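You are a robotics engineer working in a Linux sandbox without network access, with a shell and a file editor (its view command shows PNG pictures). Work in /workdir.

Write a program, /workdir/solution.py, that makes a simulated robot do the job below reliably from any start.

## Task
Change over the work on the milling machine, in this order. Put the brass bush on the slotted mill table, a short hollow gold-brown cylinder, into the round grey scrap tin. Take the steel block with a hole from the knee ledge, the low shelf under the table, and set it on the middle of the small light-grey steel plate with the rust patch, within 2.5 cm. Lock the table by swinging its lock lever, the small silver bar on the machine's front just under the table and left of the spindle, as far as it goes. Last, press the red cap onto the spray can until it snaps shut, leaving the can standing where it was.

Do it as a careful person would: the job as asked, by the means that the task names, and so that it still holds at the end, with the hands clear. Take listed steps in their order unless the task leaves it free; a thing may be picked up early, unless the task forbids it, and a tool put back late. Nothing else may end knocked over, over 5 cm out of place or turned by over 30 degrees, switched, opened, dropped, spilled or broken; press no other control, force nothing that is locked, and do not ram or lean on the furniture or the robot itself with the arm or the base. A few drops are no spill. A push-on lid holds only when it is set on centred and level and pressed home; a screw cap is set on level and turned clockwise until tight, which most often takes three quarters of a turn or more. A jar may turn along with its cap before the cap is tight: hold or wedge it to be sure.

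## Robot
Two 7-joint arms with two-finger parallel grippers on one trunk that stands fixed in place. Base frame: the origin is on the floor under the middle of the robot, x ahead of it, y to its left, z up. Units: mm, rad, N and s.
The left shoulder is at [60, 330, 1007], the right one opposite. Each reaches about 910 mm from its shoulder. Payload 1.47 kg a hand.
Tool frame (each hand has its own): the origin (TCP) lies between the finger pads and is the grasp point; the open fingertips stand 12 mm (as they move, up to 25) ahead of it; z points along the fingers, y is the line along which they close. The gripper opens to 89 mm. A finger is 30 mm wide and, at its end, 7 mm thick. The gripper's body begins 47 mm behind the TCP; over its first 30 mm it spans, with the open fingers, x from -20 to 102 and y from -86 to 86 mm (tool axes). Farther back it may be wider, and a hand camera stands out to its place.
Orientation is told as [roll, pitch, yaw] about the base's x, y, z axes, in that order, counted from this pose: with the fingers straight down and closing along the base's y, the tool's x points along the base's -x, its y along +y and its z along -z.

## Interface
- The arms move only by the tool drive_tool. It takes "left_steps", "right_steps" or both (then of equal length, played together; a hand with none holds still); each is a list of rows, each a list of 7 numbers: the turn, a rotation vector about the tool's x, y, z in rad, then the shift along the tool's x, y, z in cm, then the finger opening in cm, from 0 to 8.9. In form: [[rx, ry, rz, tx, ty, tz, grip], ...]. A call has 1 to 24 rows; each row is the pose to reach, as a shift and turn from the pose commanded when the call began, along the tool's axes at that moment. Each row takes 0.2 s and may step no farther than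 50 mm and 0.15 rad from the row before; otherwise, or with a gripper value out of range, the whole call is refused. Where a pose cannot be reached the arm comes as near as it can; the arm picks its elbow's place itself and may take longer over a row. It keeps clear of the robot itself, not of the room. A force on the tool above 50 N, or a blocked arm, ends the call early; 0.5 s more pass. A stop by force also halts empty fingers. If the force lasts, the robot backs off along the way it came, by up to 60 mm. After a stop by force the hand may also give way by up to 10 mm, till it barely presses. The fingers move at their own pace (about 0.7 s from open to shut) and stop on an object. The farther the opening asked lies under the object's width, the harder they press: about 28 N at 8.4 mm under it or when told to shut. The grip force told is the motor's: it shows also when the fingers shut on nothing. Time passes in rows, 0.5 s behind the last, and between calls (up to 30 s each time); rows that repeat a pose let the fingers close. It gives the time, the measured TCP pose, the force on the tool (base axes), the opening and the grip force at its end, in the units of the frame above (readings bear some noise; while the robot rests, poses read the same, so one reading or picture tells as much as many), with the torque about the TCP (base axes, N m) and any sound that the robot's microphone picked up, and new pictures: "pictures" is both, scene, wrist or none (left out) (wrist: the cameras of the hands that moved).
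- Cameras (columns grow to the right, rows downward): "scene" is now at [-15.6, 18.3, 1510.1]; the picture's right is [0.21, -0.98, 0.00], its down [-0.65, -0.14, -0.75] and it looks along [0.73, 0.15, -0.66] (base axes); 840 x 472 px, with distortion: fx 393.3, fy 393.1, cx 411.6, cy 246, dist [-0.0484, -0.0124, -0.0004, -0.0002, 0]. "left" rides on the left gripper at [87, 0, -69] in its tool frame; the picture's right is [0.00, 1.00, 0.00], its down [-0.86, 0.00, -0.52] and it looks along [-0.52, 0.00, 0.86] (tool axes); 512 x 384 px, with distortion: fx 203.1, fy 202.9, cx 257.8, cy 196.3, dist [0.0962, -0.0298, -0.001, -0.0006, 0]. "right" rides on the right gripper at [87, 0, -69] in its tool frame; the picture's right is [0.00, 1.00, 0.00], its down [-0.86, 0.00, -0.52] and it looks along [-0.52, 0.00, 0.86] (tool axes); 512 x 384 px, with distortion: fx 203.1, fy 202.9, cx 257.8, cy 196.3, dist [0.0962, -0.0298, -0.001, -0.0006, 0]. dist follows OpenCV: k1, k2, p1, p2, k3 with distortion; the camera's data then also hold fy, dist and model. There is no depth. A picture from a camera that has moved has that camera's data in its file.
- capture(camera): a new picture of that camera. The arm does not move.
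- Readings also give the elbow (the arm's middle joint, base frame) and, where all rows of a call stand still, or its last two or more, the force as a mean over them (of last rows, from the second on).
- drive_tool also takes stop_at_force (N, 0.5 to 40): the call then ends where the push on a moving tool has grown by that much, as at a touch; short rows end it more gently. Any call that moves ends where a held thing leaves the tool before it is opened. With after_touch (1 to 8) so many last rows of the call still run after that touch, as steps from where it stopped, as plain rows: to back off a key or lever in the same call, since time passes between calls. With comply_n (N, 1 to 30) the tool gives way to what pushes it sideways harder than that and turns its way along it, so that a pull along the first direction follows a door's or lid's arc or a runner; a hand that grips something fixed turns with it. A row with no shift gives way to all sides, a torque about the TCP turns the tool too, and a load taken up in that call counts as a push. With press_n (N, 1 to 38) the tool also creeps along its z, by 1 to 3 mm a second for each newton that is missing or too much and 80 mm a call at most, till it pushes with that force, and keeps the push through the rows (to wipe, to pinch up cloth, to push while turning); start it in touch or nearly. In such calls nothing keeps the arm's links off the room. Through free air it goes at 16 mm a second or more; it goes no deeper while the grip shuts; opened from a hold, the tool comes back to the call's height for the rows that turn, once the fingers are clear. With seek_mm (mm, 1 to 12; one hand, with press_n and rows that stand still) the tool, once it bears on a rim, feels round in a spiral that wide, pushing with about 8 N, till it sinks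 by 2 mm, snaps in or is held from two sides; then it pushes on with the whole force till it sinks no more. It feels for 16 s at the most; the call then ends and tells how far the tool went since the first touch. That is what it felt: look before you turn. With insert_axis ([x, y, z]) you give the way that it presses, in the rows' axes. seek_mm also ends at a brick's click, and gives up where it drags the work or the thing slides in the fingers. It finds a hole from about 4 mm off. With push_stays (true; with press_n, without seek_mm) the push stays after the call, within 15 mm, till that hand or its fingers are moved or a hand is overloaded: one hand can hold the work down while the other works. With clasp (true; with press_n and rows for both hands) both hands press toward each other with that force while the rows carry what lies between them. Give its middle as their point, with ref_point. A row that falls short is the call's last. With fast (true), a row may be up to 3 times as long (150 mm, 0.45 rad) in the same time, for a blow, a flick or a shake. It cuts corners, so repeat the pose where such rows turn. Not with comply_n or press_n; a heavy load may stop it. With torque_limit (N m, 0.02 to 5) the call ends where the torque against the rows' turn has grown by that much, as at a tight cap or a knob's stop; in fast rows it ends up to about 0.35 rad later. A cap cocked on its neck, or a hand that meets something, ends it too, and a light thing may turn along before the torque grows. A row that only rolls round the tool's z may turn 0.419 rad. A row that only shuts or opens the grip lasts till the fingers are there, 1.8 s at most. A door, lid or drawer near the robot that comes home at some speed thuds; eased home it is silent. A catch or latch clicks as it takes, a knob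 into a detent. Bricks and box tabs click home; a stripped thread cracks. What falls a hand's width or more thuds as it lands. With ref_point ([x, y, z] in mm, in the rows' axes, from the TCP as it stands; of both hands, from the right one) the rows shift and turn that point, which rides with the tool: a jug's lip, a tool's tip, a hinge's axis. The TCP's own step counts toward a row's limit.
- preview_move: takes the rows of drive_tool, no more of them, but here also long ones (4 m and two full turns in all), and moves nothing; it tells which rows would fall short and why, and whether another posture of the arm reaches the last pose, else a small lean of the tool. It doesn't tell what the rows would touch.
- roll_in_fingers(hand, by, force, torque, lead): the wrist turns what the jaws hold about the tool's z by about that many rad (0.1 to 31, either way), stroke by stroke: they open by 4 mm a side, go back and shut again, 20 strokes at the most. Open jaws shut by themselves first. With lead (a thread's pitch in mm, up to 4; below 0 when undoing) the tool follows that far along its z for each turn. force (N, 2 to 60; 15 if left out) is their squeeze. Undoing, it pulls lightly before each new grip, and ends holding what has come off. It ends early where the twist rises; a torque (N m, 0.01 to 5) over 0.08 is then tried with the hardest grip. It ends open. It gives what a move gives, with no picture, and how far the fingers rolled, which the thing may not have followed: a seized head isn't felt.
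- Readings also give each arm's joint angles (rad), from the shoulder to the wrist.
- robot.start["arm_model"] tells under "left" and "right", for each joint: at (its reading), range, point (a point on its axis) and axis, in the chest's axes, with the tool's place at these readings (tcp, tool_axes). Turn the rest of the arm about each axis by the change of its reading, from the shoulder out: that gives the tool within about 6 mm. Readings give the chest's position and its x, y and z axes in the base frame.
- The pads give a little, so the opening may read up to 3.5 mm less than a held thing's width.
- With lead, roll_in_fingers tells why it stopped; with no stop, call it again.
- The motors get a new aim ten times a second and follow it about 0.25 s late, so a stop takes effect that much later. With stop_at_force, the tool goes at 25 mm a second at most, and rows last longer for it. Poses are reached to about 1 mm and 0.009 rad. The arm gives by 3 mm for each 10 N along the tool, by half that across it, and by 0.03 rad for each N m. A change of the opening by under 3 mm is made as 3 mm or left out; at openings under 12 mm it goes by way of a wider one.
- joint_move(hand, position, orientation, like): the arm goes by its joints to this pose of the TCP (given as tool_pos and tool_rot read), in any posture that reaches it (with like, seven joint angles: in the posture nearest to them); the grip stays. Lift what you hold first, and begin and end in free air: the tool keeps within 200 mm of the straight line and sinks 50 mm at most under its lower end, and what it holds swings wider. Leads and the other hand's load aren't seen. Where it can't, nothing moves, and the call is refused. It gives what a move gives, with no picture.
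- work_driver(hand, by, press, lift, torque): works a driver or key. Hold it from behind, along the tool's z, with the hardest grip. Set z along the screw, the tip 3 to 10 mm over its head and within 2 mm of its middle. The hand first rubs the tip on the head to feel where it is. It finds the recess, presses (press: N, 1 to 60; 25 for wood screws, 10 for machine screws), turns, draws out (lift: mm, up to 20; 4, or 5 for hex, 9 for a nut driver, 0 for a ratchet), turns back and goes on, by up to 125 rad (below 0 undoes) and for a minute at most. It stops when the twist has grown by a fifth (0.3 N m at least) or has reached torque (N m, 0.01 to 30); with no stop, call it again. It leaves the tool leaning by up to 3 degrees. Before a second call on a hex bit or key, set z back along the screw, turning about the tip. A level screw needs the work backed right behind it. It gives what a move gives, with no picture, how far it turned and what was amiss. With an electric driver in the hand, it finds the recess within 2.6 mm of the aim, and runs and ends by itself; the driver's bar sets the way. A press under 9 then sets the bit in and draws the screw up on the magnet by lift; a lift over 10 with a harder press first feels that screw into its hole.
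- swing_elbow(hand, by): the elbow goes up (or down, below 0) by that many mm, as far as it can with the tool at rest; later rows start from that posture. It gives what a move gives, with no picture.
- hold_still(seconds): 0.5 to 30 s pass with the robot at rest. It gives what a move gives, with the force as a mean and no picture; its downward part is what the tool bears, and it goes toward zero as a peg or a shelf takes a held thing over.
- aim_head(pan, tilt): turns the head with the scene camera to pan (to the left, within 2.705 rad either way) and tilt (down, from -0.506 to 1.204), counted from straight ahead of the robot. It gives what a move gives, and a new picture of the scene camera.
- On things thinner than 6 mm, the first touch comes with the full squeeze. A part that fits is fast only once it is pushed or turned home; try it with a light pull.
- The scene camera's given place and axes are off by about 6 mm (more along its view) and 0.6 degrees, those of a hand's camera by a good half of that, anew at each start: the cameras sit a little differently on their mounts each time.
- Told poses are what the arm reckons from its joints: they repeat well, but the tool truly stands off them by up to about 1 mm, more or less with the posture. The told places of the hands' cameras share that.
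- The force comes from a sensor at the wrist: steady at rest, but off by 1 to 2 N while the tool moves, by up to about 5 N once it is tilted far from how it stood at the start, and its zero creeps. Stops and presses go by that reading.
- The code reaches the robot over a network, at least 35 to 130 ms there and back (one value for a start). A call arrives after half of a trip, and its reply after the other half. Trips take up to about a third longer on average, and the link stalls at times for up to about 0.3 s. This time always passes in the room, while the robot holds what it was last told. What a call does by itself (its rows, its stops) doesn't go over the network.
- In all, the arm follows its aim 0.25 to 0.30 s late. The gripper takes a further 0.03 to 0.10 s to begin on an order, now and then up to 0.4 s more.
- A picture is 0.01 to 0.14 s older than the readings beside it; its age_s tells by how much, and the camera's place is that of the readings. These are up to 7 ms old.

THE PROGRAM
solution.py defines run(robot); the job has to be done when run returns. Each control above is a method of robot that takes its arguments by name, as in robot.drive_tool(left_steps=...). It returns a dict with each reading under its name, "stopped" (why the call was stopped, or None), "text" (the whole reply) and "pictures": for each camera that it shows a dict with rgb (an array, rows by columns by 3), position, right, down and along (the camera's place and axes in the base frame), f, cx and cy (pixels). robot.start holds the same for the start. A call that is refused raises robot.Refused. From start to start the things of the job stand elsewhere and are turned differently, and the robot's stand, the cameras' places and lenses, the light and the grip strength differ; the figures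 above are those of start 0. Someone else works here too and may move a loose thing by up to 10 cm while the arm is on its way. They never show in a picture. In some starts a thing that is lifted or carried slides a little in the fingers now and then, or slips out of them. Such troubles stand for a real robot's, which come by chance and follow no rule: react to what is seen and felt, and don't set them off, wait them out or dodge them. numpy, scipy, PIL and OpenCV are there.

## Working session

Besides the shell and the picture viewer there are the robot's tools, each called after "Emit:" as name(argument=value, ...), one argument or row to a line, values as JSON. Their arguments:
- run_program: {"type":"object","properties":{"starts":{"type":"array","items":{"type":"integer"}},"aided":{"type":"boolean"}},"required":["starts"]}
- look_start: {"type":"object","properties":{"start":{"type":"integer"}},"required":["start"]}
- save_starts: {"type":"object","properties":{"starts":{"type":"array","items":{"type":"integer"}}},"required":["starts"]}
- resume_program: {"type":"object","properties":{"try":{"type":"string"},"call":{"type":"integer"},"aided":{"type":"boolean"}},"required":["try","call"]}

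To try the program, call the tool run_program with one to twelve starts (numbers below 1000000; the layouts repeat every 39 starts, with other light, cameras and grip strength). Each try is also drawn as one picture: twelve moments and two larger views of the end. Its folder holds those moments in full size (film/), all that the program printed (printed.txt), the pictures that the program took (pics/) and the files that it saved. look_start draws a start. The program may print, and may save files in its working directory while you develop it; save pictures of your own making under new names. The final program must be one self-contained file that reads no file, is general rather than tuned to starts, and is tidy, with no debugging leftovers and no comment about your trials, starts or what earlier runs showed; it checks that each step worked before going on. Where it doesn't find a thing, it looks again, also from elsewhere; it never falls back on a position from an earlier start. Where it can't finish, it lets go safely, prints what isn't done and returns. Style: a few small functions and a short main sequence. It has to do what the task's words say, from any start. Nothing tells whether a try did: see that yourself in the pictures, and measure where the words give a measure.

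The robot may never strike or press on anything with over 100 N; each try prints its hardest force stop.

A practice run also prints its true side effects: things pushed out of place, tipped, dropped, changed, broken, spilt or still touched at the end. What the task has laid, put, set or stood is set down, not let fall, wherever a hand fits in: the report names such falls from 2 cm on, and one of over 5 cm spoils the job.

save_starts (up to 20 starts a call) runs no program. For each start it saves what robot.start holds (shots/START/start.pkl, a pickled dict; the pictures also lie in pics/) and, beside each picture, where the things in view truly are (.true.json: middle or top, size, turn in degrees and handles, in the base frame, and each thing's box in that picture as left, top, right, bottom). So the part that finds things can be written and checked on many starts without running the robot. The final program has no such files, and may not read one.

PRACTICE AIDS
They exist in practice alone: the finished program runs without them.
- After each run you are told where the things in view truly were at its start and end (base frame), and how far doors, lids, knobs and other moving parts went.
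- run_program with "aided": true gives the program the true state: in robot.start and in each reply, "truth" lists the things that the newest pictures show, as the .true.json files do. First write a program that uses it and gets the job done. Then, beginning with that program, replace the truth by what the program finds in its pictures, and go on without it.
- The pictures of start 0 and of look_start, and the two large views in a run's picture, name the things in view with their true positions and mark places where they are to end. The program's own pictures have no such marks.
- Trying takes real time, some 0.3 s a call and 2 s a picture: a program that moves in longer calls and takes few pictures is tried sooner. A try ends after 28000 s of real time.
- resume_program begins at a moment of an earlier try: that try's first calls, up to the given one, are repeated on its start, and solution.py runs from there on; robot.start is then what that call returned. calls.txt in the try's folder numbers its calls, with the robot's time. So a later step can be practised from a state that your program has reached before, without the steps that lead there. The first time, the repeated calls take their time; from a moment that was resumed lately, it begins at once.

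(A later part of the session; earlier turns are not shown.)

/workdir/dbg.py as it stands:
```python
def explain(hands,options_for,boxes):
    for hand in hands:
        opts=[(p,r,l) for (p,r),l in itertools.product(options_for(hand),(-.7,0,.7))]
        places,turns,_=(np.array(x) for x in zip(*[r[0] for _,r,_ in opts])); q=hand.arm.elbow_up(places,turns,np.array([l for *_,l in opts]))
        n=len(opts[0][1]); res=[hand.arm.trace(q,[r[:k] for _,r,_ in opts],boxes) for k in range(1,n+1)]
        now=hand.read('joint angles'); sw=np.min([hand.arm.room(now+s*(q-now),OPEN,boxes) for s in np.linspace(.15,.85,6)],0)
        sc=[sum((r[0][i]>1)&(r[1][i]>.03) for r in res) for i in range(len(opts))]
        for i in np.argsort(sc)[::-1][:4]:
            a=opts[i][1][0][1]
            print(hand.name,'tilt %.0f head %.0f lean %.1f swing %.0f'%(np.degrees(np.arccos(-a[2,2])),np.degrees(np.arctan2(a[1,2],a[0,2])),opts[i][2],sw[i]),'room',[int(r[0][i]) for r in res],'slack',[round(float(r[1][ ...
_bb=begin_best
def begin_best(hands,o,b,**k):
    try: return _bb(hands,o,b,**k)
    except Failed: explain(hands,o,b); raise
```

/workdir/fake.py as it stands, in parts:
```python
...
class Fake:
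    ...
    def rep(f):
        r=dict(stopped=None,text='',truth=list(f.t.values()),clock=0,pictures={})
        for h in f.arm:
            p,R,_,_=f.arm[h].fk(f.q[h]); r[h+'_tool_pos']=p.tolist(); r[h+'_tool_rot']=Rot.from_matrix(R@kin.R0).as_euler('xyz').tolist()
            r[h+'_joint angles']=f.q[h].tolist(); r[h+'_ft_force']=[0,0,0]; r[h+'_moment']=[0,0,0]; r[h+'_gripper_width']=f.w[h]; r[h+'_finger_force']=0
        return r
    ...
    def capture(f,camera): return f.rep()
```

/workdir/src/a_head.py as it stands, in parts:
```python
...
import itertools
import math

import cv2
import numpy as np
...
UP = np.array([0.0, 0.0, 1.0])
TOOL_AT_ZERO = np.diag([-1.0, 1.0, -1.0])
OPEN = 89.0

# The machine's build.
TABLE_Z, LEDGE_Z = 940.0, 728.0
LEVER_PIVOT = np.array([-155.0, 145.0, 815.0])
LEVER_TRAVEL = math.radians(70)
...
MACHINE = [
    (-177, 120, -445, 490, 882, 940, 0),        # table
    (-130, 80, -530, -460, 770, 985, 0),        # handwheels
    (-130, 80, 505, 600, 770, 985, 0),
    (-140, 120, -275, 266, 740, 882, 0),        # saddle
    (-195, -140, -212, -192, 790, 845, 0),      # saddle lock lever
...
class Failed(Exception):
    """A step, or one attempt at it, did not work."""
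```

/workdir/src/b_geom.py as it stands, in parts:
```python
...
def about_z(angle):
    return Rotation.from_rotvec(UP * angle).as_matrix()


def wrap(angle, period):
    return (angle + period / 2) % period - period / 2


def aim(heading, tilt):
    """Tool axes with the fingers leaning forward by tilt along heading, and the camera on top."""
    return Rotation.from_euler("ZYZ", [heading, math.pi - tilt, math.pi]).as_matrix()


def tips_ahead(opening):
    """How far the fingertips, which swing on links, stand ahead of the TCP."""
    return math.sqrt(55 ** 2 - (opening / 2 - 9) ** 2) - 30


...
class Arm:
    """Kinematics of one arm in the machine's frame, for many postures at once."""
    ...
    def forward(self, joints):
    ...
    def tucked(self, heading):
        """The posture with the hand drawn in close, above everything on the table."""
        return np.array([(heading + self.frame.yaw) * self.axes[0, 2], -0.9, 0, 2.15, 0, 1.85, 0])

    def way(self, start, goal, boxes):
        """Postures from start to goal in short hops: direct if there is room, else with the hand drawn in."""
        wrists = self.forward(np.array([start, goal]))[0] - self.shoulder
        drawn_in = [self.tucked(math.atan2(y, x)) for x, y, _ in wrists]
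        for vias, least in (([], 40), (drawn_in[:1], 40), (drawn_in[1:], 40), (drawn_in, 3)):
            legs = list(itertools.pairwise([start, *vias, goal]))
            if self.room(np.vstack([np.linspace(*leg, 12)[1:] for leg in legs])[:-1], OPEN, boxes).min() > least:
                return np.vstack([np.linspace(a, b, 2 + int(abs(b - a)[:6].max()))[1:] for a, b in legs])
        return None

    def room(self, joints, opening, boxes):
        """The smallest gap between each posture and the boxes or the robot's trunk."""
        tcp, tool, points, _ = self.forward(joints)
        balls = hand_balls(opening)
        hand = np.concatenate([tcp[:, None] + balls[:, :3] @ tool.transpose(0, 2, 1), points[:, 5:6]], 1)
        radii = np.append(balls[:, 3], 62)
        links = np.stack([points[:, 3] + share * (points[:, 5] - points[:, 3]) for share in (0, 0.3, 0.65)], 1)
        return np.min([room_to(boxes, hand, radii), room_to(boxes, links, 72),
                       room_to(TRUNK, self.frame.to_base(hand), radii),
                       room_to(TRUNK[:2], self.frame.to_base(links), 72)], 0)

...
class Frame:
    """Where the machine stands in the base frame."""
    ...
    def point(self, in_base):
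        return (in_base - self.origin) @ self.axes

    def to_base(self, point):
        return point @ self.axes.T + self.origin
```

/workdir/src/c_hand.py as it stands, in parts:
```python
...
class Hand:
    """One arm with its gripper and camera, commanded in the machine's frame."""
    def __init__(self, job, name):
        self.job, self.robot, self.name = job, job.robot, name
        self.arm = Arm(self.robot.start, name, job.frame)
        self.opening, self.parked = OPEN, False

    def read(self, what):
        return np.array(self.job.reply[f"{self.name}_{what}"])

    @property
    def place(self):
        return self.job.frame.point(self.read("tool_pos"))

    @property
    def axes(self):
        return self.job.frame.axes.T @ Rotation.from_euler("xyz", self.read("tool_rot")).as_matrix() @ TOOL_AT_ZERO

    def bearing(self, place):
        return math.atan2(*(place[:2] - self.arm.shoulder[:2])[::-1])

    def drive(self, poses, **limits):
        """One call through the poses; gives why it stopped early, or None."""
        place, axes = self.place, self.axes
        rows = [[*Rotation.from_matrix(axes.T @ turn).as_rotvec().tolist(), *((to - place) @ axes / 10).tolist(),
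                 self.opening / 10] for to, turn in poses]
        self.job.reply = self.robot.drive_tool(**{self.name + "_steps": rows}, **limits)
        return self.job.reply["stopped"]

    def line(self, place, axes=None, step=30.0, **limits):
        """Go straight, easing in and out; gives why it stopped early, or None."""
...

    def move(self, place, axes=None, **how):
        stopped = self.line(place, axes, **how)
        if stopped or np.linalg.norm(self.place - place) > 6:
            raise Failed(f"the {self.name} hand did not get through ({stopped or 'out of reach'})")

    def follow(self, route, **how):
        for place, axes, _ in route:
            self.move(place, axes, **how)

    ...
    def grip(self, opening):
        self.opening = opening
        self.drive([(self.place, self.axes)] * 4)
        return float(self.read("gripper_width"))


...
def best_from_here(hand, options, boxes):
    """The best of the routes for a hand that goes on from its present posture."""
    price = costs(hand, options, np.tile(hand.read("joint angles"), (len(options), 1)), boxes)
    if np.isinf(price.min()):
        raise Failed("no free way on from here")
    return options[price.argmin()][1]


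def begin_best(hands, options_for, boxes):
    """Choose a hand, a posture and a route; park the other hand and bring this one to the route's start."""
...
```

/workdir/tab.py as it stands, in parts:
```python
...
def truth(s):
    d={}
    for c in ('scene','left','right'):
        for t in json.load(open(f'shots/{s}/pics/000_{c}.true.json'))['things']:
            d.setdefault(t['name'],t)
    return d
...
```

View /workdir/v/d.png

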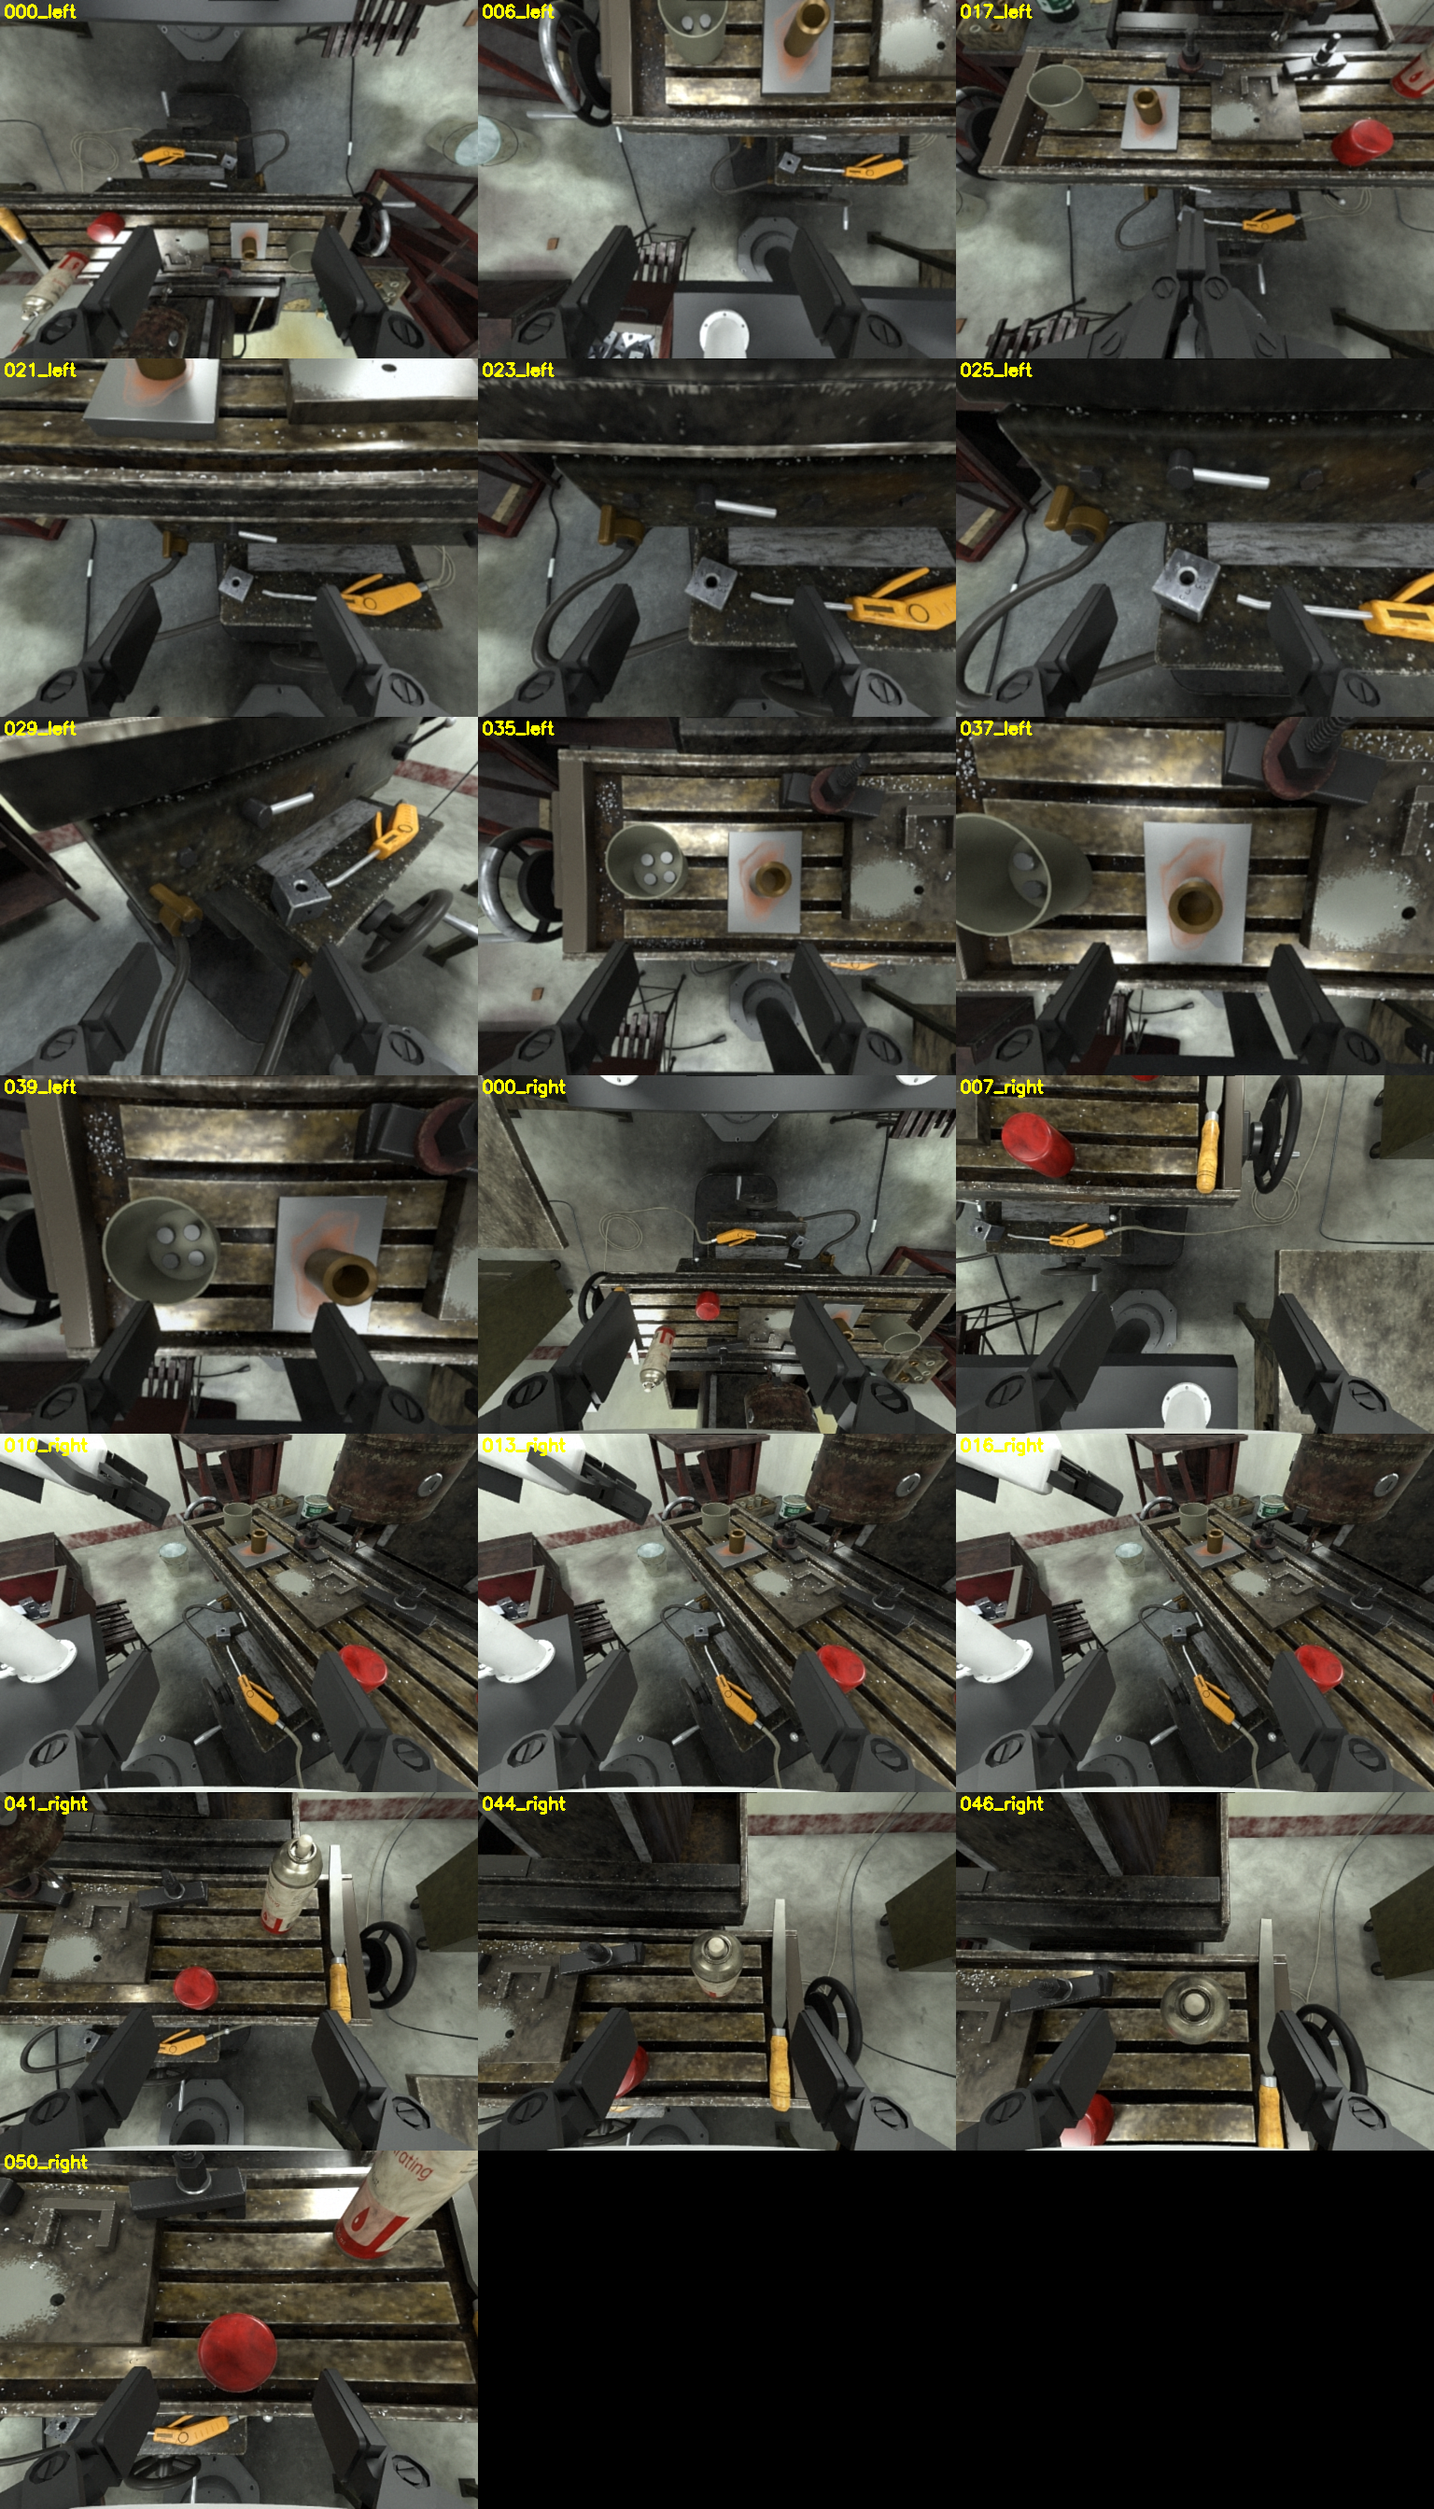

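```bash
cd /workdir; cp -r src src_v1; python - <<'E'
import re
a=open('src/a_head.py').read()
a=a.replace('import math\n','import math\nfrom dataclasses import dataclass\n')
a=a.replace('OPEN = 89.0\n','OPEN = 89.0\nATTEMPTS = 4\n')
a=a.replace('LEVER_PIVOT =','PORCH_X = -240.0  # free space in front of the table\nLEVER_PIVOT =')
open('src/a_head.py','w').write(a)
c=open('src/c_hand.py').read()
c=c.replace('''        self.opening, self.parked = OPEN, False
''','''        self.opening, self.parked, self.trail, self.heard = OPEN, False, [], ""
''')
c=c.replace('''        return self.job.reply["stopped"]

    def line''','''        self.heard += "".join(line for line in self.job.reply["text"].splitlines() if line.startswith("heard"))
        return self.job.reply["stopped"]

    def line''')
c=c.replace('''    def move(self, place, axes=None, **how):
''','''    def move(self, place, axes=None, **how):
        self.trail.append((self.place, self.axes))
''')
c=c.replace('''    def bearing(self''','''    @property
    def force(self):
        return self.read("ft_force") @ self.job.frame.axes

    @property
    def holding(self):
        return self.opening == 0 and self.read("gripper_width") > 20

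    def bearing(self''')
open('src/c_hand.py','w').write(c)
E
cat > src/e_steps.py <<'E'


# ---------------------------------------------------------------- carrying

@dataclass
class Errand:
    """How a thing is taken and set down on its target."""
    thing: str
    target: str
    depth: float        # of the grip under the thing's top
    gape: float         # of the fingers on the way to it
    release: float      # of the fingers to let go
    tilts: tuple        # of the hand in degrees, best first
    carry: float        # height of the thing's top on the way
    rest: float         # height of its top over the target's when it is down
    stand_off: float    # from where the camera sees the target past the thing


BUSH = Errand("bush", "tin", 8, 70, 47, (15, 22, 30, 38), 1062, -3, 25)
BLOCK = Errand("block", "plate", 6, 62, 62, (35, 45, 55, 63, 72), 1030, 36, 60)
CAP = Errand("cap", "can", 14, OPEN, OPEN, (42, 50, 34, 58), 1162, 15, 85)


def way_in(place, height):
    """Corners of the way from the porch to a place: across the table, or down past its edge."""
    if place[2] > TABLE_Z:
        return [np.array([PORCH_X, place[1], height]), np.array([place[0], place[1], height]), place]
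    x = min(place[0], PORCH_X)
    return [np.array([x, place[1], height]), np.array([x, place[1], place[2]]), place]


def level(direction):
    return direction - UP * direction[2]


def put_routes(job, hand, errand, axes, hold):
    """Routes (look, above, down) that keep the thing level; hold is its top's middle in the tool frame."""
    goal, width = job.seen[errand.target][:3] + UP * errand.rest, KINDS[errand.thing].width
    for off in (0, -0.5, 0.5):
        turn = aim(hand.bearing(goal) + off, math.acos(-axes[2, 2]))
        down = goal - turn @ hold
        above = down + UP * (errand.carry - goal[2])
        look = above - errand.stand_off * about_z(hand.bearing(goal) + off)[:, 0]
        yield 4 * abs(off), [(look, turn, width), (above, turn, width), (down, turn, errand.release)]


def fetch_routes(job, hand, errand):
    """Routes from the porch to the hover (third pose), the grasp, up to carrying height and on to the target."""
    spot, kind = job.seen[errand.thing], KINDS[errand.thing]
    offs = np.arange(-3, 4) * 0.3
    if kind.period:
        offs = wrap(spot[3] - hand.bearing(spot), kind.period) + np.array([-1, 0, 1]) * kind.period
    for (rank, tilt), off in itertools.product(enumerate(errand.tilts), offs):
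        axes = aim(hand.bearing(spot) + off, math.radians(tilt))
        hold = errand.depth * axes[2] + [0, 0, tips_ahead(kind.width) - 13]
        grasp = spot[:3] - axes @ hold
        height = grasp[2] + errand.carry - spot[2]
        route = [(place, axes, errand.gape)
                 for place in way_in(grasp + 58 * UP - 35 * level(axes[:, 2]), height + 25) + [grasp]]
        route += [(place, axes, kind.width) for place in way_in(grasp + 12 * UP, height)[::-1]]
        if spot[2] > TABLE_Z:
            route[-1] = route[-2]
        for extra, rest in put_routes(job, hand, errand, axes, hold):
            yield 1.5 * rank + 4 * abs(off) + extra, route + rest


def fetch(job, errand):
    """Take the thing, looking at it afresh from just above, and lift it; gives the hand."""
    hand, route = begin_best(job.hands, lambda hand: fetch_routes(job, hand, errand), job.boxes(errand))
    hand.grip(errand.gape)
    hand.follow(route[1:3])
    for _ in range(ATTEMPTS):
        moved = job.look(hand, errand.thing)
        route = best_from_here(hand, [(price, route[2:]) for price, route in fetch_routes(job, hand, errand)],
                               job.boxes(errand))
        hand.follow(route[:1])
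        if moved < 12:
            break
    hand.follow(route[1:2], stop_at_force=8)
    width = hand.grip(0)
    if not 0.7 < width / KINDS[errand.thing].width < 1.1:
        hand.grip(errand.gape)
        raise Failed(f"the fingers shut to {width:.0f} mm, not on the {errand.thing}")
    hand.trail = []
    hand.follow(route[2:5])
    return hand


def lower(job, hand, errand):
    """Carry the held thing over its target, looking at both afresh, and lower it till it bears."""
    hold = job.in_hand(hand, errand)
    for _ in range(ATTEMPTS):
        route = best_from_here(hand, list(put_routes(job, hand, errand, hand.axes, hold)), job.boxes(errand))
        hand.follow(route[:1])
        if job.look(hand, errand.target) < 12:
            break
    hold = job.in_hand(hand, errand)
    _, above, (down, axes, _) = next(put_routes(job, hand, errand, hand.axes, hold))[1]
    hand.follow([above])
    touched = hand.line(down - 20 * UP, axes, step=5, stop_at_force=3)
    if not touched or not hand.holding or hand.place[2] > down[2] + 16:
        raise Failed(f"the {errand.thing} did not come to rest on the {errand.target}")


def let_go(hand, opening):
    hand.grip(opening)
    hand.line(hand.place + 60 * UP, step=15)


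def withdraw(hand):
    """Go back to the porch."""
    place = hand.place
    for corner in way_in(place, max(place[2], 1090))[1::-1]:
        hand.move(corner)


def recover(hand):
    """After a mishap: set what is still held back where it came from, and get clear."""
    if hand.holding and hand.trail:
        (place, axes), *back = hand.trail
        for pose in back[::-1]:
            hand.line(*pose)
        hand.line(place - 8 * UP, axes, step=5, stop_at_force=4)
    if hand.holding:
        let_go(hand, min(hand.read("gripper_width") + 20, OPEN))
    withdraw(hand)


# ---------------------------------------------------------------- the four steps

def set_down(job, errand, within):
    """Bring a thing to the middle of its target, unless it is there, and see that it stays."""
    job.survey(errand.thing, errand.target)
    hand = fetch(job, errand)
    lower(job, hand, errand)
    let_go(hand, errand.release)
    job.look(hand, errand.target)
    job.look(hand, errand.thing)
    if np.linalg.norm((job.seen[errand.thing] - job.seen[errand.target])[:2]) > within:
        raise Failed(f"the {errand.thing} is off the middle of the {errand.target}")
    withdraw(hand)


def scrap_bush(job):
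    set_down(job, BUSH, within=25)


def set_block(job):
    set_down(job, BLOCK, within=14)


def on_lever(pivot, angle, axes):
    """The TCP that brings the lower left corner of the shut fingertips onto the bar near its end."""
    corner = pivot + [-3, 0, 0] + 54 * np.array([0, -math.cos(angle - 0.09), -math.sin(angle - 0.09)])
    return corner + axes @ [15, 7, -tips_ahead(0)]


def lever_routes(pivot):
    for heading, tilt in itertools.product((0, -0.3, 0.3), (74, 66)):
        axes = aim(heading, math.radians(tilt))
        arc = [on_lever(pivot, angle, axes) for angle in np.linspace(-0.2, LEVER_TRAVEL, 8)]
        places = way_in(arc[0] - [75, 0, 0], 1060) + arc
        yield 10 * abs(heading) + (74 - tilt) / 4, [(place, axes, 0) for place in places]


def lock_table(job):
    """Push the lever round with the fingertips. It gets stiffer on the way; at its stop it gives no more."""
    hand, route = begin_best(job.hands, lambda hand: lever_routes(LEVER_PIVOT), job.boxes())
    hand.grip(0)
    hand.follow(route[1:3])
    axes = route[0][1]
    pivot, _ = job.see_lever(hand)
    hand.move(on_lever(pivot, -0.2, axes), axes, stop_at_force=8)
    free = hand.force
    for angle in [*np.arange(0, 0.9, 0.2), *np.arange(0.9, 1.6, 0.04)]:
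        before = hand.place
        stopped = hand.line(on_lever(pivot, angle, axes), axes)
        push = np.linalg.norm(hand.force - free)
        if stopped or push > 43 or (push > 25 and np.linalg.norm(hand.place - before) < 0.3):
            break
    hand.line(hand.place + [0, -3, 1], axes)
    hand.line(on_lever(pivot, angle - 0.6, axes), axes)
    hand.move(route[2][0], axes)
    if job.see_lever(hand)[1] < LEVER_TRAVEL - 0.07:
        raise Failed("the lever is short of its stop")
    withdraw(hand)


def cap_can(job):
    """Set the cap on the can, whose dome centres it, and press till it snaps."""
    job.survey("cap", "can")
    hand = fetch(job, CAP)
    hand.heard = ""
    lower(job, hand, CAP)
    for _ in range(12):
        if "snap" in hand.heard or hand.force[2] > 32 or hand.line(hand.place - 4 * UP, step=2):
            break
    if "snap" not in hand.heard:
        raise Failed("the cap did not snap shut")
    hand.line(hand.place + UP * 0.7 * hand.force[2], step=4)
    let_go(hand, OPEN)
    job.look(hand, "cap")
    withdraw(hand)


def attempt(job, step):
    """Try a step a few times, starting from a fresh look each time; tells whether it worked."""
    for _ in range(ATTEMPTS):
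        try:
            step(job)
            return True
        except (Failed, job.robot.Refused) as trouble:
            print(f"{step.__name__}: {trouble}")
            for hand in job.hands:
                if not hand.parked:
                    recover(hand)
    return False


def run(robot):
    steps = [(scrap_bush, "bush into the tin"), (set_block, "block onto the plate"),
             (lock_table, "lock the table"), (cap_can, "cap onto the can")]
    job = Job(robot)
    while steps and attempt(job, steps[0][0]):
        steps.pop(0)
    job.park()
    print("Not done: " + "; ".join(words for _, words in steps) if steps else "All done.")
E
cat > dev/aid.py <<'E'


import pickle,types
NAMES=dict(bush='blind bush',tin='scrap tin',block='half-chamfered steel block',plate='steel plate',cap='lid',can='penetrating oil can',lever='table lock lever')
K=types.SimpleNamespace
KINDS=dict(bush=K(width=42,height=45,period=0),tin=K(width=86,height=60,period=0),block=K(width=42,height=36,period=math.pi/2),plate=K(width=100,height=16,period=math.pi),cap=K(width=66,height=46,period=0),can=K(width=66,height=161,period=0))
LOG=[]
def things(rep):
    t=rep['truth']; return {x['name']:x for x in (t['things'] if isinstance(t,dict) else t)}
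class Job:
    def __init__(s,robot):
        s.robot=robot; s.reply=robot.start; s.truth=things(robot.start); s.seen={}
        t=s.truth['table lock lever']; yaw=math.atan2(t['axis'][1],t['axis'][0]); o=np.array(t['pivot'])-about_z(yaw)@LEVER_PIVOT
        s.frame=Frame(o[0],o[1],yaw); s.hands=[Hand(s,n) for n in('left','right')]; s.fr=(o[0],o[1],yaw); s.log('start',robot.start)
    def log(s,tag,rep):
        now=things(rep); s.truth.update(now)
        for cam,p in rep['pictures'].items():
            q={k:v for k,v in p.items() if k!='rgb'}; q['png']=cv2.imencode('.png',p['rgb'])[1]
            LOG.append(dict(tag=tag,cam=cam,pic=q,frame=s.fr,now=now,all=dict(s.truth),rep={k:v for k,v in s.reply.items() if k not in('pictures','truth','text')},prior=dict(s.seen)))
        if rep['pictures']: pickle.dump(LOG,open('log.pkl','wb'))
    def get(s,k):
        t=s.truth[NAMES[k]]; p=s.frame.point(np.array(t['centre'],float)); return np.array([p[0],p[1],t['foot_top_z'][1],math.radians(t['yaw'])-s.frame.yaw])
    def boxes(s,errand=None):
        return MACHINE+[(p[0],p[0],p[1],p[1],p[2]-KINDS[k].height,p[2],KINDS[k].width/2) for k,p in s.seen.items() if k!='plate' and not(errand and (k==errand.thing or k==errand.target))]+([(s.seen['can'][0],)*2+(s.seen['can'][1],)*2+(940,1066,33)] if errand is CAP else [])
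    def park(s):
        for h in s.hands: h.park(s.boxes())
    def survey(s,*ks):
        s.park(); p=s.frame.to_base(np.array([-150.,0,0]))
        s.reply=s.robot.aim_head(pan=math.atan2(p[1],p[0]),tilt=math.atan2(620,math.hypot(*p[:2]))); s.log('survey',s.reply)
        for k in KINDS:
            if NAMES[k] in s.truth: s.seen[k]=s.get(k)
    def look(s,h,k):
        s.log('look '+k,s.robot.capture(camera=h.name)); old=s.seen[k]; s.seen[k]=s.get(k); d=np.linalg.norm((s.seen[k]-old)[:3])
        if 12<d and h.trail and (k in('tin','plate','can') or not h.opening in(47,)): print('look',k,np.round(old,1),np.round(s.seen[k],1),s.truth[NAMES[k]]['tilt'],'t',s.reply['clock'])
        return d
    def in_hand(s,h,e):
        s.log('held '+e.thing,s.robot.capture(camera=h.name))
        if not s.reply['pictures'] and type(s.robot).__name__=='Fake': return e.depth*h.axes[2]+[0,0,tips_ahead(KINDS[e.thing].width)-13]
        hold=(s.get(e.thing)[:3]-h.place)@h.axes; print(h.name,'held',e.thing,np.round(hold-e.depth*h.axes[2]-[0,0,tips_ahead(KINDS[e.thing].width)-13],1),'tilt',s.truth[NAMES[e.thing]]['tilt'],'w',h.read('gripper_width')); return hold
    def see_lever(s,h):
        s.log('lever',s.robot.capture(camera=h.name)); print(h.name,'lever',s.truth[NAMES['lever']]['now']); return LEVER_PIVOT,math.radians(s.truth[NAMES['lever']]['now'])
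E
cat > mka.sh <<'E'
cat src/a_head.py src/b_geom.py src/c_hand.py dev/aid.py src/e_steps.py > solution.py
E
cat > t3.py <<'E'
import sys,time
exec(open('solution.py').read())
from fake import Fake
exec(open("dbg.py").read())
def lower2(job,hand,errand):
    try: _lower(job,hand,errand)
    except Failed as e:
        if 'come to rest' not in str(e): raise
    hand.move(hand.place+20*UP); hand.heard='snap'
    t=job.robot.t[NAMES[errand.thing]]; g=job.robot.t[NAMES[errand.target]]; t['centre']=g['centre']; t['foot_top_z']=[0,g['foot_top_z'][1]+errand.rest]; job.truth[NAMES[errand.thing]]=t
    print(errand.thing,hand.name,'tilt %.0f'%np.degrees(np.arccos(-hand.axes[2,2])),end='; ')
_lower=lower; lower=lower2
_g=Hand.grip
def g2(s,o): _g(s,o); return 59 if s.place[1]<0 else 42
Hand.grip=g2
Job.see_lever=lambda s,h:(print(h.name,end=' '),(LEVER_PIVOT,1.22))[1]
def print_(*a,**k):
    if a and a[0]!='look': _p(*a,**k)
_p=print; print=print_
ATTEMPTS=2
for s in map(int,sys.argv[1:]):
    t=time.time(); print('start',s,end=': ')
    try: run(Fake(s))
    except Failed as e: print('FAILED',e)
    print('   ',round(time.time()-t),'s')
E
cat >> fake.py <<'E'
    def aim_head(f,pan,tilt): return f.rep()
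E
sh mka.sh; python t3.py 0 7 20
```

```text
start 0: bush left tilt 15; block right tilt 55; right right cap right tilt 50; All done.
    6 s
start 7: bush right tilt 15; block left tilt 45; left left cap right tilt 50; FAILED no free way back for the right arm
    8 s
start 20: bush right tilt 30; block left tilt 55; left left cap right tilt 50; All done.
    8 s
```

```bash
cd /workdir; python - <<'E'
b=open('src/b_geom.py').read()
i=b.index('    def way('); j=b.index('    def room(')
b=b[:i]+'''    def way(self, start, goal, boxes):
        """Postures from start to goal in short hops: direct if there is room, else with the hand drawn in."""
        wrists = self.forward(np.array([start, goal]))[0] - self.shoulder
        first, last = (self.tucked(math.atan2(y, x)) for x, y, _ in wrists)
        ways = np.array([[start, *vias, goal] for vias in itertools.product((start, first, last), (first, last, goal))])
        varied = np.tile(ways, (8, 1, 1))
        varied[:, 1:3] += np.random.default_rng(0).normal(0, 0.25, (len(varied), 2, 7))
        ways = np.clip(np.vstack([ways, varied]), self.low, self.high)
        passed = np.linspace(ways[:, :-1], ways[:, 1:], 11, axis=2)[:, :, 1:].reshape(len(ways), -1, 7)
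        rooms = self.room(passed.reshape(-1, 7), OPEN, boxes).reshape(len(ways), -1)
        price = np.linalg.norm(np.diff(ways, axis=1), axis=2).sum(1) + 0.3 * np.maximum(45 - rooms.min(1), 0)
        if rooms[price.argmin()].min() < 3:
            return None
        hops = [np.linspace(a, b, 2 + int(abs(b - a)[:6].max()))[1:]
                for a, b in itertools.pairwise(ways[price.argmin()]) if abs(b - a).max() > 0.01]
        return np.vstack(hops or [goal])

'''+b[j:]
open('src/b_geom.py','w').write(b)
E
sh mka.sh; python t3.py 0 7 20 1 2 3 4 5 6 8 9 10 11 12 13 14 15 16 17 18 19 2>&1 | paste - -
```

```text
start 0: bush left tilt 15; block right tilt 55; right right cap right tilt 50; All done.	    6 s
start 7: bush right tilt 15; block left tilt 45; left left cap right tilt 50; FAILED no free way back for the right arm	    9 s
start 20: bush right tilt 30; block left tilt 55; left left cap right tilt 50; All done.	    9 s
start 1: bush left tilt 15; block right tilt 63; right right cap right tilt 50; All done.	    6 s
start 2: bush left tilt 15; block left tilt 45; right right cap right tilt 50; All done.	    7 s
start 3: bush left tilt 15; block right tilt 63; right right cap right tilt 50; All done.	    6 s
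start 4: bush left tilt 22; block left tilt 45; right right cap right tilt 50; All done.	    7 s
start 5: bush left tilt 15; block left tilt 63; right right cap right tilt 50; All done.	    6 s
start 6: bush left tilt 15; block left tilt 63; right right cap right tilt 50; All done.	    7 s
start 8: bush left tilt 15; block left tilt 45; right right cap right tilt 50; All done.	    6 s
start 9: bush left tilt 15; block right tilt 55; right right cap right tilt 50; All done.	    6 s
start 10: bush left tilt 15; block left tilt 45; right right cap right tilt 50; All done.	    5 s
start 11: bush left tilt 15; block right tilt 55; right right cap right tilt 58; All done.	    7 s
start 12: bush left tilt 15; block right tilt 63; right right cap right tilt 50; All done.	    6 s
start 13: bush left tilt 15; block left tilt 45; right right cap right tilt 50; All done.	    6 s
start 14: bush left tilt 15; block right tilt 72; right right cap left tilt 50; All done.	    6 s
start 15: bush left tilt 15; block right tilt 55; right right cap left tilt 50; All done.	    6 s
start 16: bush left tilt 15; block right tilt 55; right right cap left tilt 50; All done.	    6 s
start 17: bush left tilt 15; block right tilt 45; right right cap right tilt 50; All done.	    7 s
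start 18: bush left tilt 15; block right tilt 55; right right cap left tilt 50; All done.	    6 s
start 19: bush left tilt 15; block right tilt 72; right right cap right tilt 50; All done.	    6 s
```

```bash
cd /workdir; cat > t4.py <<'E'
exec(open('t3.py').read().split("for s in map")[0])
_w=Arm.way
def w2(s,a,b,boxes):
    r=_w(s,a,b,boxes)
    if r is None:
        print('way fails',np.round(a,2),np.round(b,2),'tcp',s.forward(np.array([a,b]))[0].round(),'room',s.room(np.array([a,b]),89,boxes))
        for bx in boxes:
            rr=s.room(np.linspace(a,b,10),89,[bx])
            if rr.min()<20: print(bx,rr.round())
    return r
Arm.way=w2
run(Fake(7))
E
python t4.py 2>&1 | tail -20
```

```text
(190, 500, -120, 120, 0, 2100, 0) [-39. -24.  -8.   9.  26.  43.  60.  77.  93. 108.]
(-100, -15, -160, -70, 1310, 1400, 0) [-39. -24.  -8.   9.  26.  43.  60.  77.  93. 108.]
(25, 25, -240, -120, 1403, 1477, 37) [-39. -24.  -8.   9.  26.  43.  60.  77.  93. 108.]
(-70, 25, -340, -260, 1440, 1560, 10) [-39. -24.  -8.   9.  26.  43.  60.  77.  93. 108.]
(-290, -70, -510, -330, 1520, 1750, 10) [-39. -24.  -8.   9.  26.  43.  60.  77.  93. 105.]
(-105, -105, 175, 175, 1405, 1650, 80) [-39. -24.  -8.   9.  26.  43.  60.  77.  93. 108.]
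(-1600, -235, -1400, -520, 0, 1000, 0) [-39. -24.  -8.   9.  26.  43.  60.  77.  93. 108.]
(np.float64(-82.87510831897215), np.float64(-82.87510831897215), np.float64(314.70562748477147), np.float64(314.70562748477147), np.float64(952.0), np.float64(997.0), 21.0) [-39. -24.  -8.   9.  26.  43.  60.  77.  93. 108.]
(np.float64(-82.87510831897215), np.float64(-82.87510831897215), np.float64(314.70562748477147), np.float64(314.70562748477147), np.float64(940.0), np.float64(1000.0), 43.0) [-39. -24.  -8.   9.  26.  43.  60.  77.  93. 108.]
(np.float64(-125.30151519016498), np.float64(-125.30151519016498), np.float64(180.3553390593274), np.float64(180.3553390593274), np.float64(956.0), np.float64(992.0), 21.0) [-39. -24.  -8.   9.  26.  43.  60.  77.  93. 108.]
(np.float64(18.2411613907042), np.float64(18.2411613907042), np.float64(-304.0128060534576), np.float64(-304.0128060534576), np.float64(1071.0), np.float64(1117.0), 33.0) [-39. -24.  -8.   9.  26.  43.  60.  77.  93. 108.]
(np.float64(18.2411613907042), np.float64(18.2411613907042), np.float64(-304.0128060534576), np.float64(-304.0128060534576), np.float64(941.0), np.float64(1102.0), 33.0) [-39. -24.  -8.   9.  26.  43.  60.  77.  93. 108.]
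Traceback (most recent call last):
  File "/workdir/t4.py", line 12, in <module>
    run(Fake(7))
    ~~~^^^^^^^^^
  File "<string>", line 602, in run
  File "<string>", line 361, in park
  File "<string>", line 290, in park
Failed: no free way back for the right arm
```

```bash
cd /workdir; python - <<'E'
b=open('src/b_geom.py').read()
b=b.replace('''        price = np.linalg.norm(np.diff(ways, axis=1), axis=2).sum(1) + 0.3 * np.maximum(45 - rooms.min(1), 0)
''','''        lengths = np.linalg.norm(np.diff(ways, axis=1), axis=2)
        price = (np.repeat(lengths, 10, 1) * (1 + (np.maximum(60 - rooms, 0) / 12) ** 3)).sum(1)
''')
open('src/b_geom.py','w').write(b)
e=open('src/e_steps.py').read()
e=e.replace('''    """Go back to the porch."""
    place = hand.place
    for corner in way_in(place, max(place[2], 1090))[1::-1]:
        hand.move(corner)
''','''    """Rise above the things on the table; from under it, come out to the porch first."""
    x, y, z = hand.place
    if z < TABLE_Z:
        x = min(x, PORCH_X)
        hand.move(np.array([x, y, z]))
    hand.move(np.array([x, y, max(z, 1080)]))
''')
open('src/e_steps.py','w').write(e)
E
cat >> t3.py <<'E'
E
sed -i 's/^ATTEMPTS=2/ATTEMPTS=2\n_w=Arm.way\ndef w2(s,a,b,boxes):\n    r=_w(s,a,b,boxes)\n    if r is not None:\n        q=np.vstack([a,r]); ro=np.concatenate([s.room(np.linspace(x,y,8),89,boxes) for x,y in zip(q,q[1:])]); print("[%d:%d,%d,%d]"%(len(r),ro[0],ro.min(),ro[-1]),end="")\n    return r\nArm.way=w2/' t3.py
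sh mka.sh; python t3.py 0 7 20 1 2 14 19 2>&1 | paste - -
```

```text
start 0: [5:154,35,35][4:165,35,35][2:35,35,91]bush left tilt 15; [2:72,35,35][4:35,35,116]block right tilt 55; [1:31,31,131]right right [4:145,35,35][2:35,35,90]cap right tilt 50; [4:42,35,35]All done.	    6 s
start 7: [2:172,132,132][4:91,53,104][5:104,54,83]bush right tilt 15; [6:34,23,104][2:132,132,138]block left tilt 45; [6:82,46,46]left left [3:51,51,132][4:104,47,68]cap right tilt 50; [4:42,42,104]All done.	    9 s
start 20: [2:177,132,132][4:40,40,72][5:72,36,113]bush right tilt 30; [6:58,22,72][2:132,131,131]block left tilt 55; [2:82,48,124]left left [3:142,132,132][4:72,40,80]cap right tilt 50; [4:42,39,72]All done.	    8 s
start 1: [4:218,35,35][4:114,35,35][2:35,35,91]bush left tilt 15; [2:72,35,35][3:35,35,106]block right tilt 63; [5:28,28,131]right right [4:145,35,35][2:35,35,90]cap right tilt 50; [2:42,35,35]All done.	    6 s
start 2: [4:137,35,35][4:168,35,35][2:35,35,94]bush left tilt 15; [4:72,35,35][2:35,35,131]block left tilt 45; [4:35,35,131][4:82,35,35]right right [5:145,35,35][2:35,35,90]cap right tilt 50; [4:42,35,35]All done.	    7 s
start 14: [2:180,35,35][4:121,35,35][2:35,35,91]bush left tilt 15; [4:72,35,35][5:35,35,107]block right tilt 72; [2:27,27,131]right right [5:145,35,35][2:35,35,80]cap left tilt 50; [5:26,26,35]All done.	    6 s
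start 19: [4:140,35,35][4:60,35,35][2:35,35,94]bush left tilt 15; [2:72,35,35][6:35,35,103]block right tilt 72; [3:41,41,80]right right [5:87,35,35][2:35,35,92]cap right tilt 50; [4:42,35,35]All done.	    6 s
```

```bash
cd /workdir; python - <<'E'
b=open('src/b_geom.py').read()
b=b.replace('''(np.maximum(60 - rooms, 0) / 12) ** 3)).sum(1)
''','''(np.maximum(55 - rooms, 0) / 15) ** 3)).sum(1)
        price[-len(varied):] *= 1.3
''')
open('src/b_geom.py','w').write(b)
E
sh mka.sh; python t3.py 0 7 20 2>&1 | paste - -
```

```text
start 0: [3:154,35,35][2:165,35,35][2:35,35,91]bush left tilt 15; [2:72,35,35][4:35,35,116]block right tilt 55; [1:31,31,131]right right [2:145,35,35][2:35,35,90]cap right tilt 50; [2:42,35,35]All done.	    7 s
start 7: [2:172,132,132][4:91,53,104][4:104,32,83]bush right tilt 15; [6:34,23,104][2:132,132,138]block left tilt 45; [2:82,36,46]left left [3:51,51,132][3:104,32,68]cap right tilt 50; [2:42,39,104]All done.	    9 s
start 20: [2:177,132,132][4:40,38,72][5:72,32,113]bush right tilt 30; [6:58,22,72][2:132,131,131]block left tilt 55; [2:82,48,124]left left [3:142,132,132][3:72,32,80]cap right tilt 50; [3:42,32,72]All done.	    8 s
```

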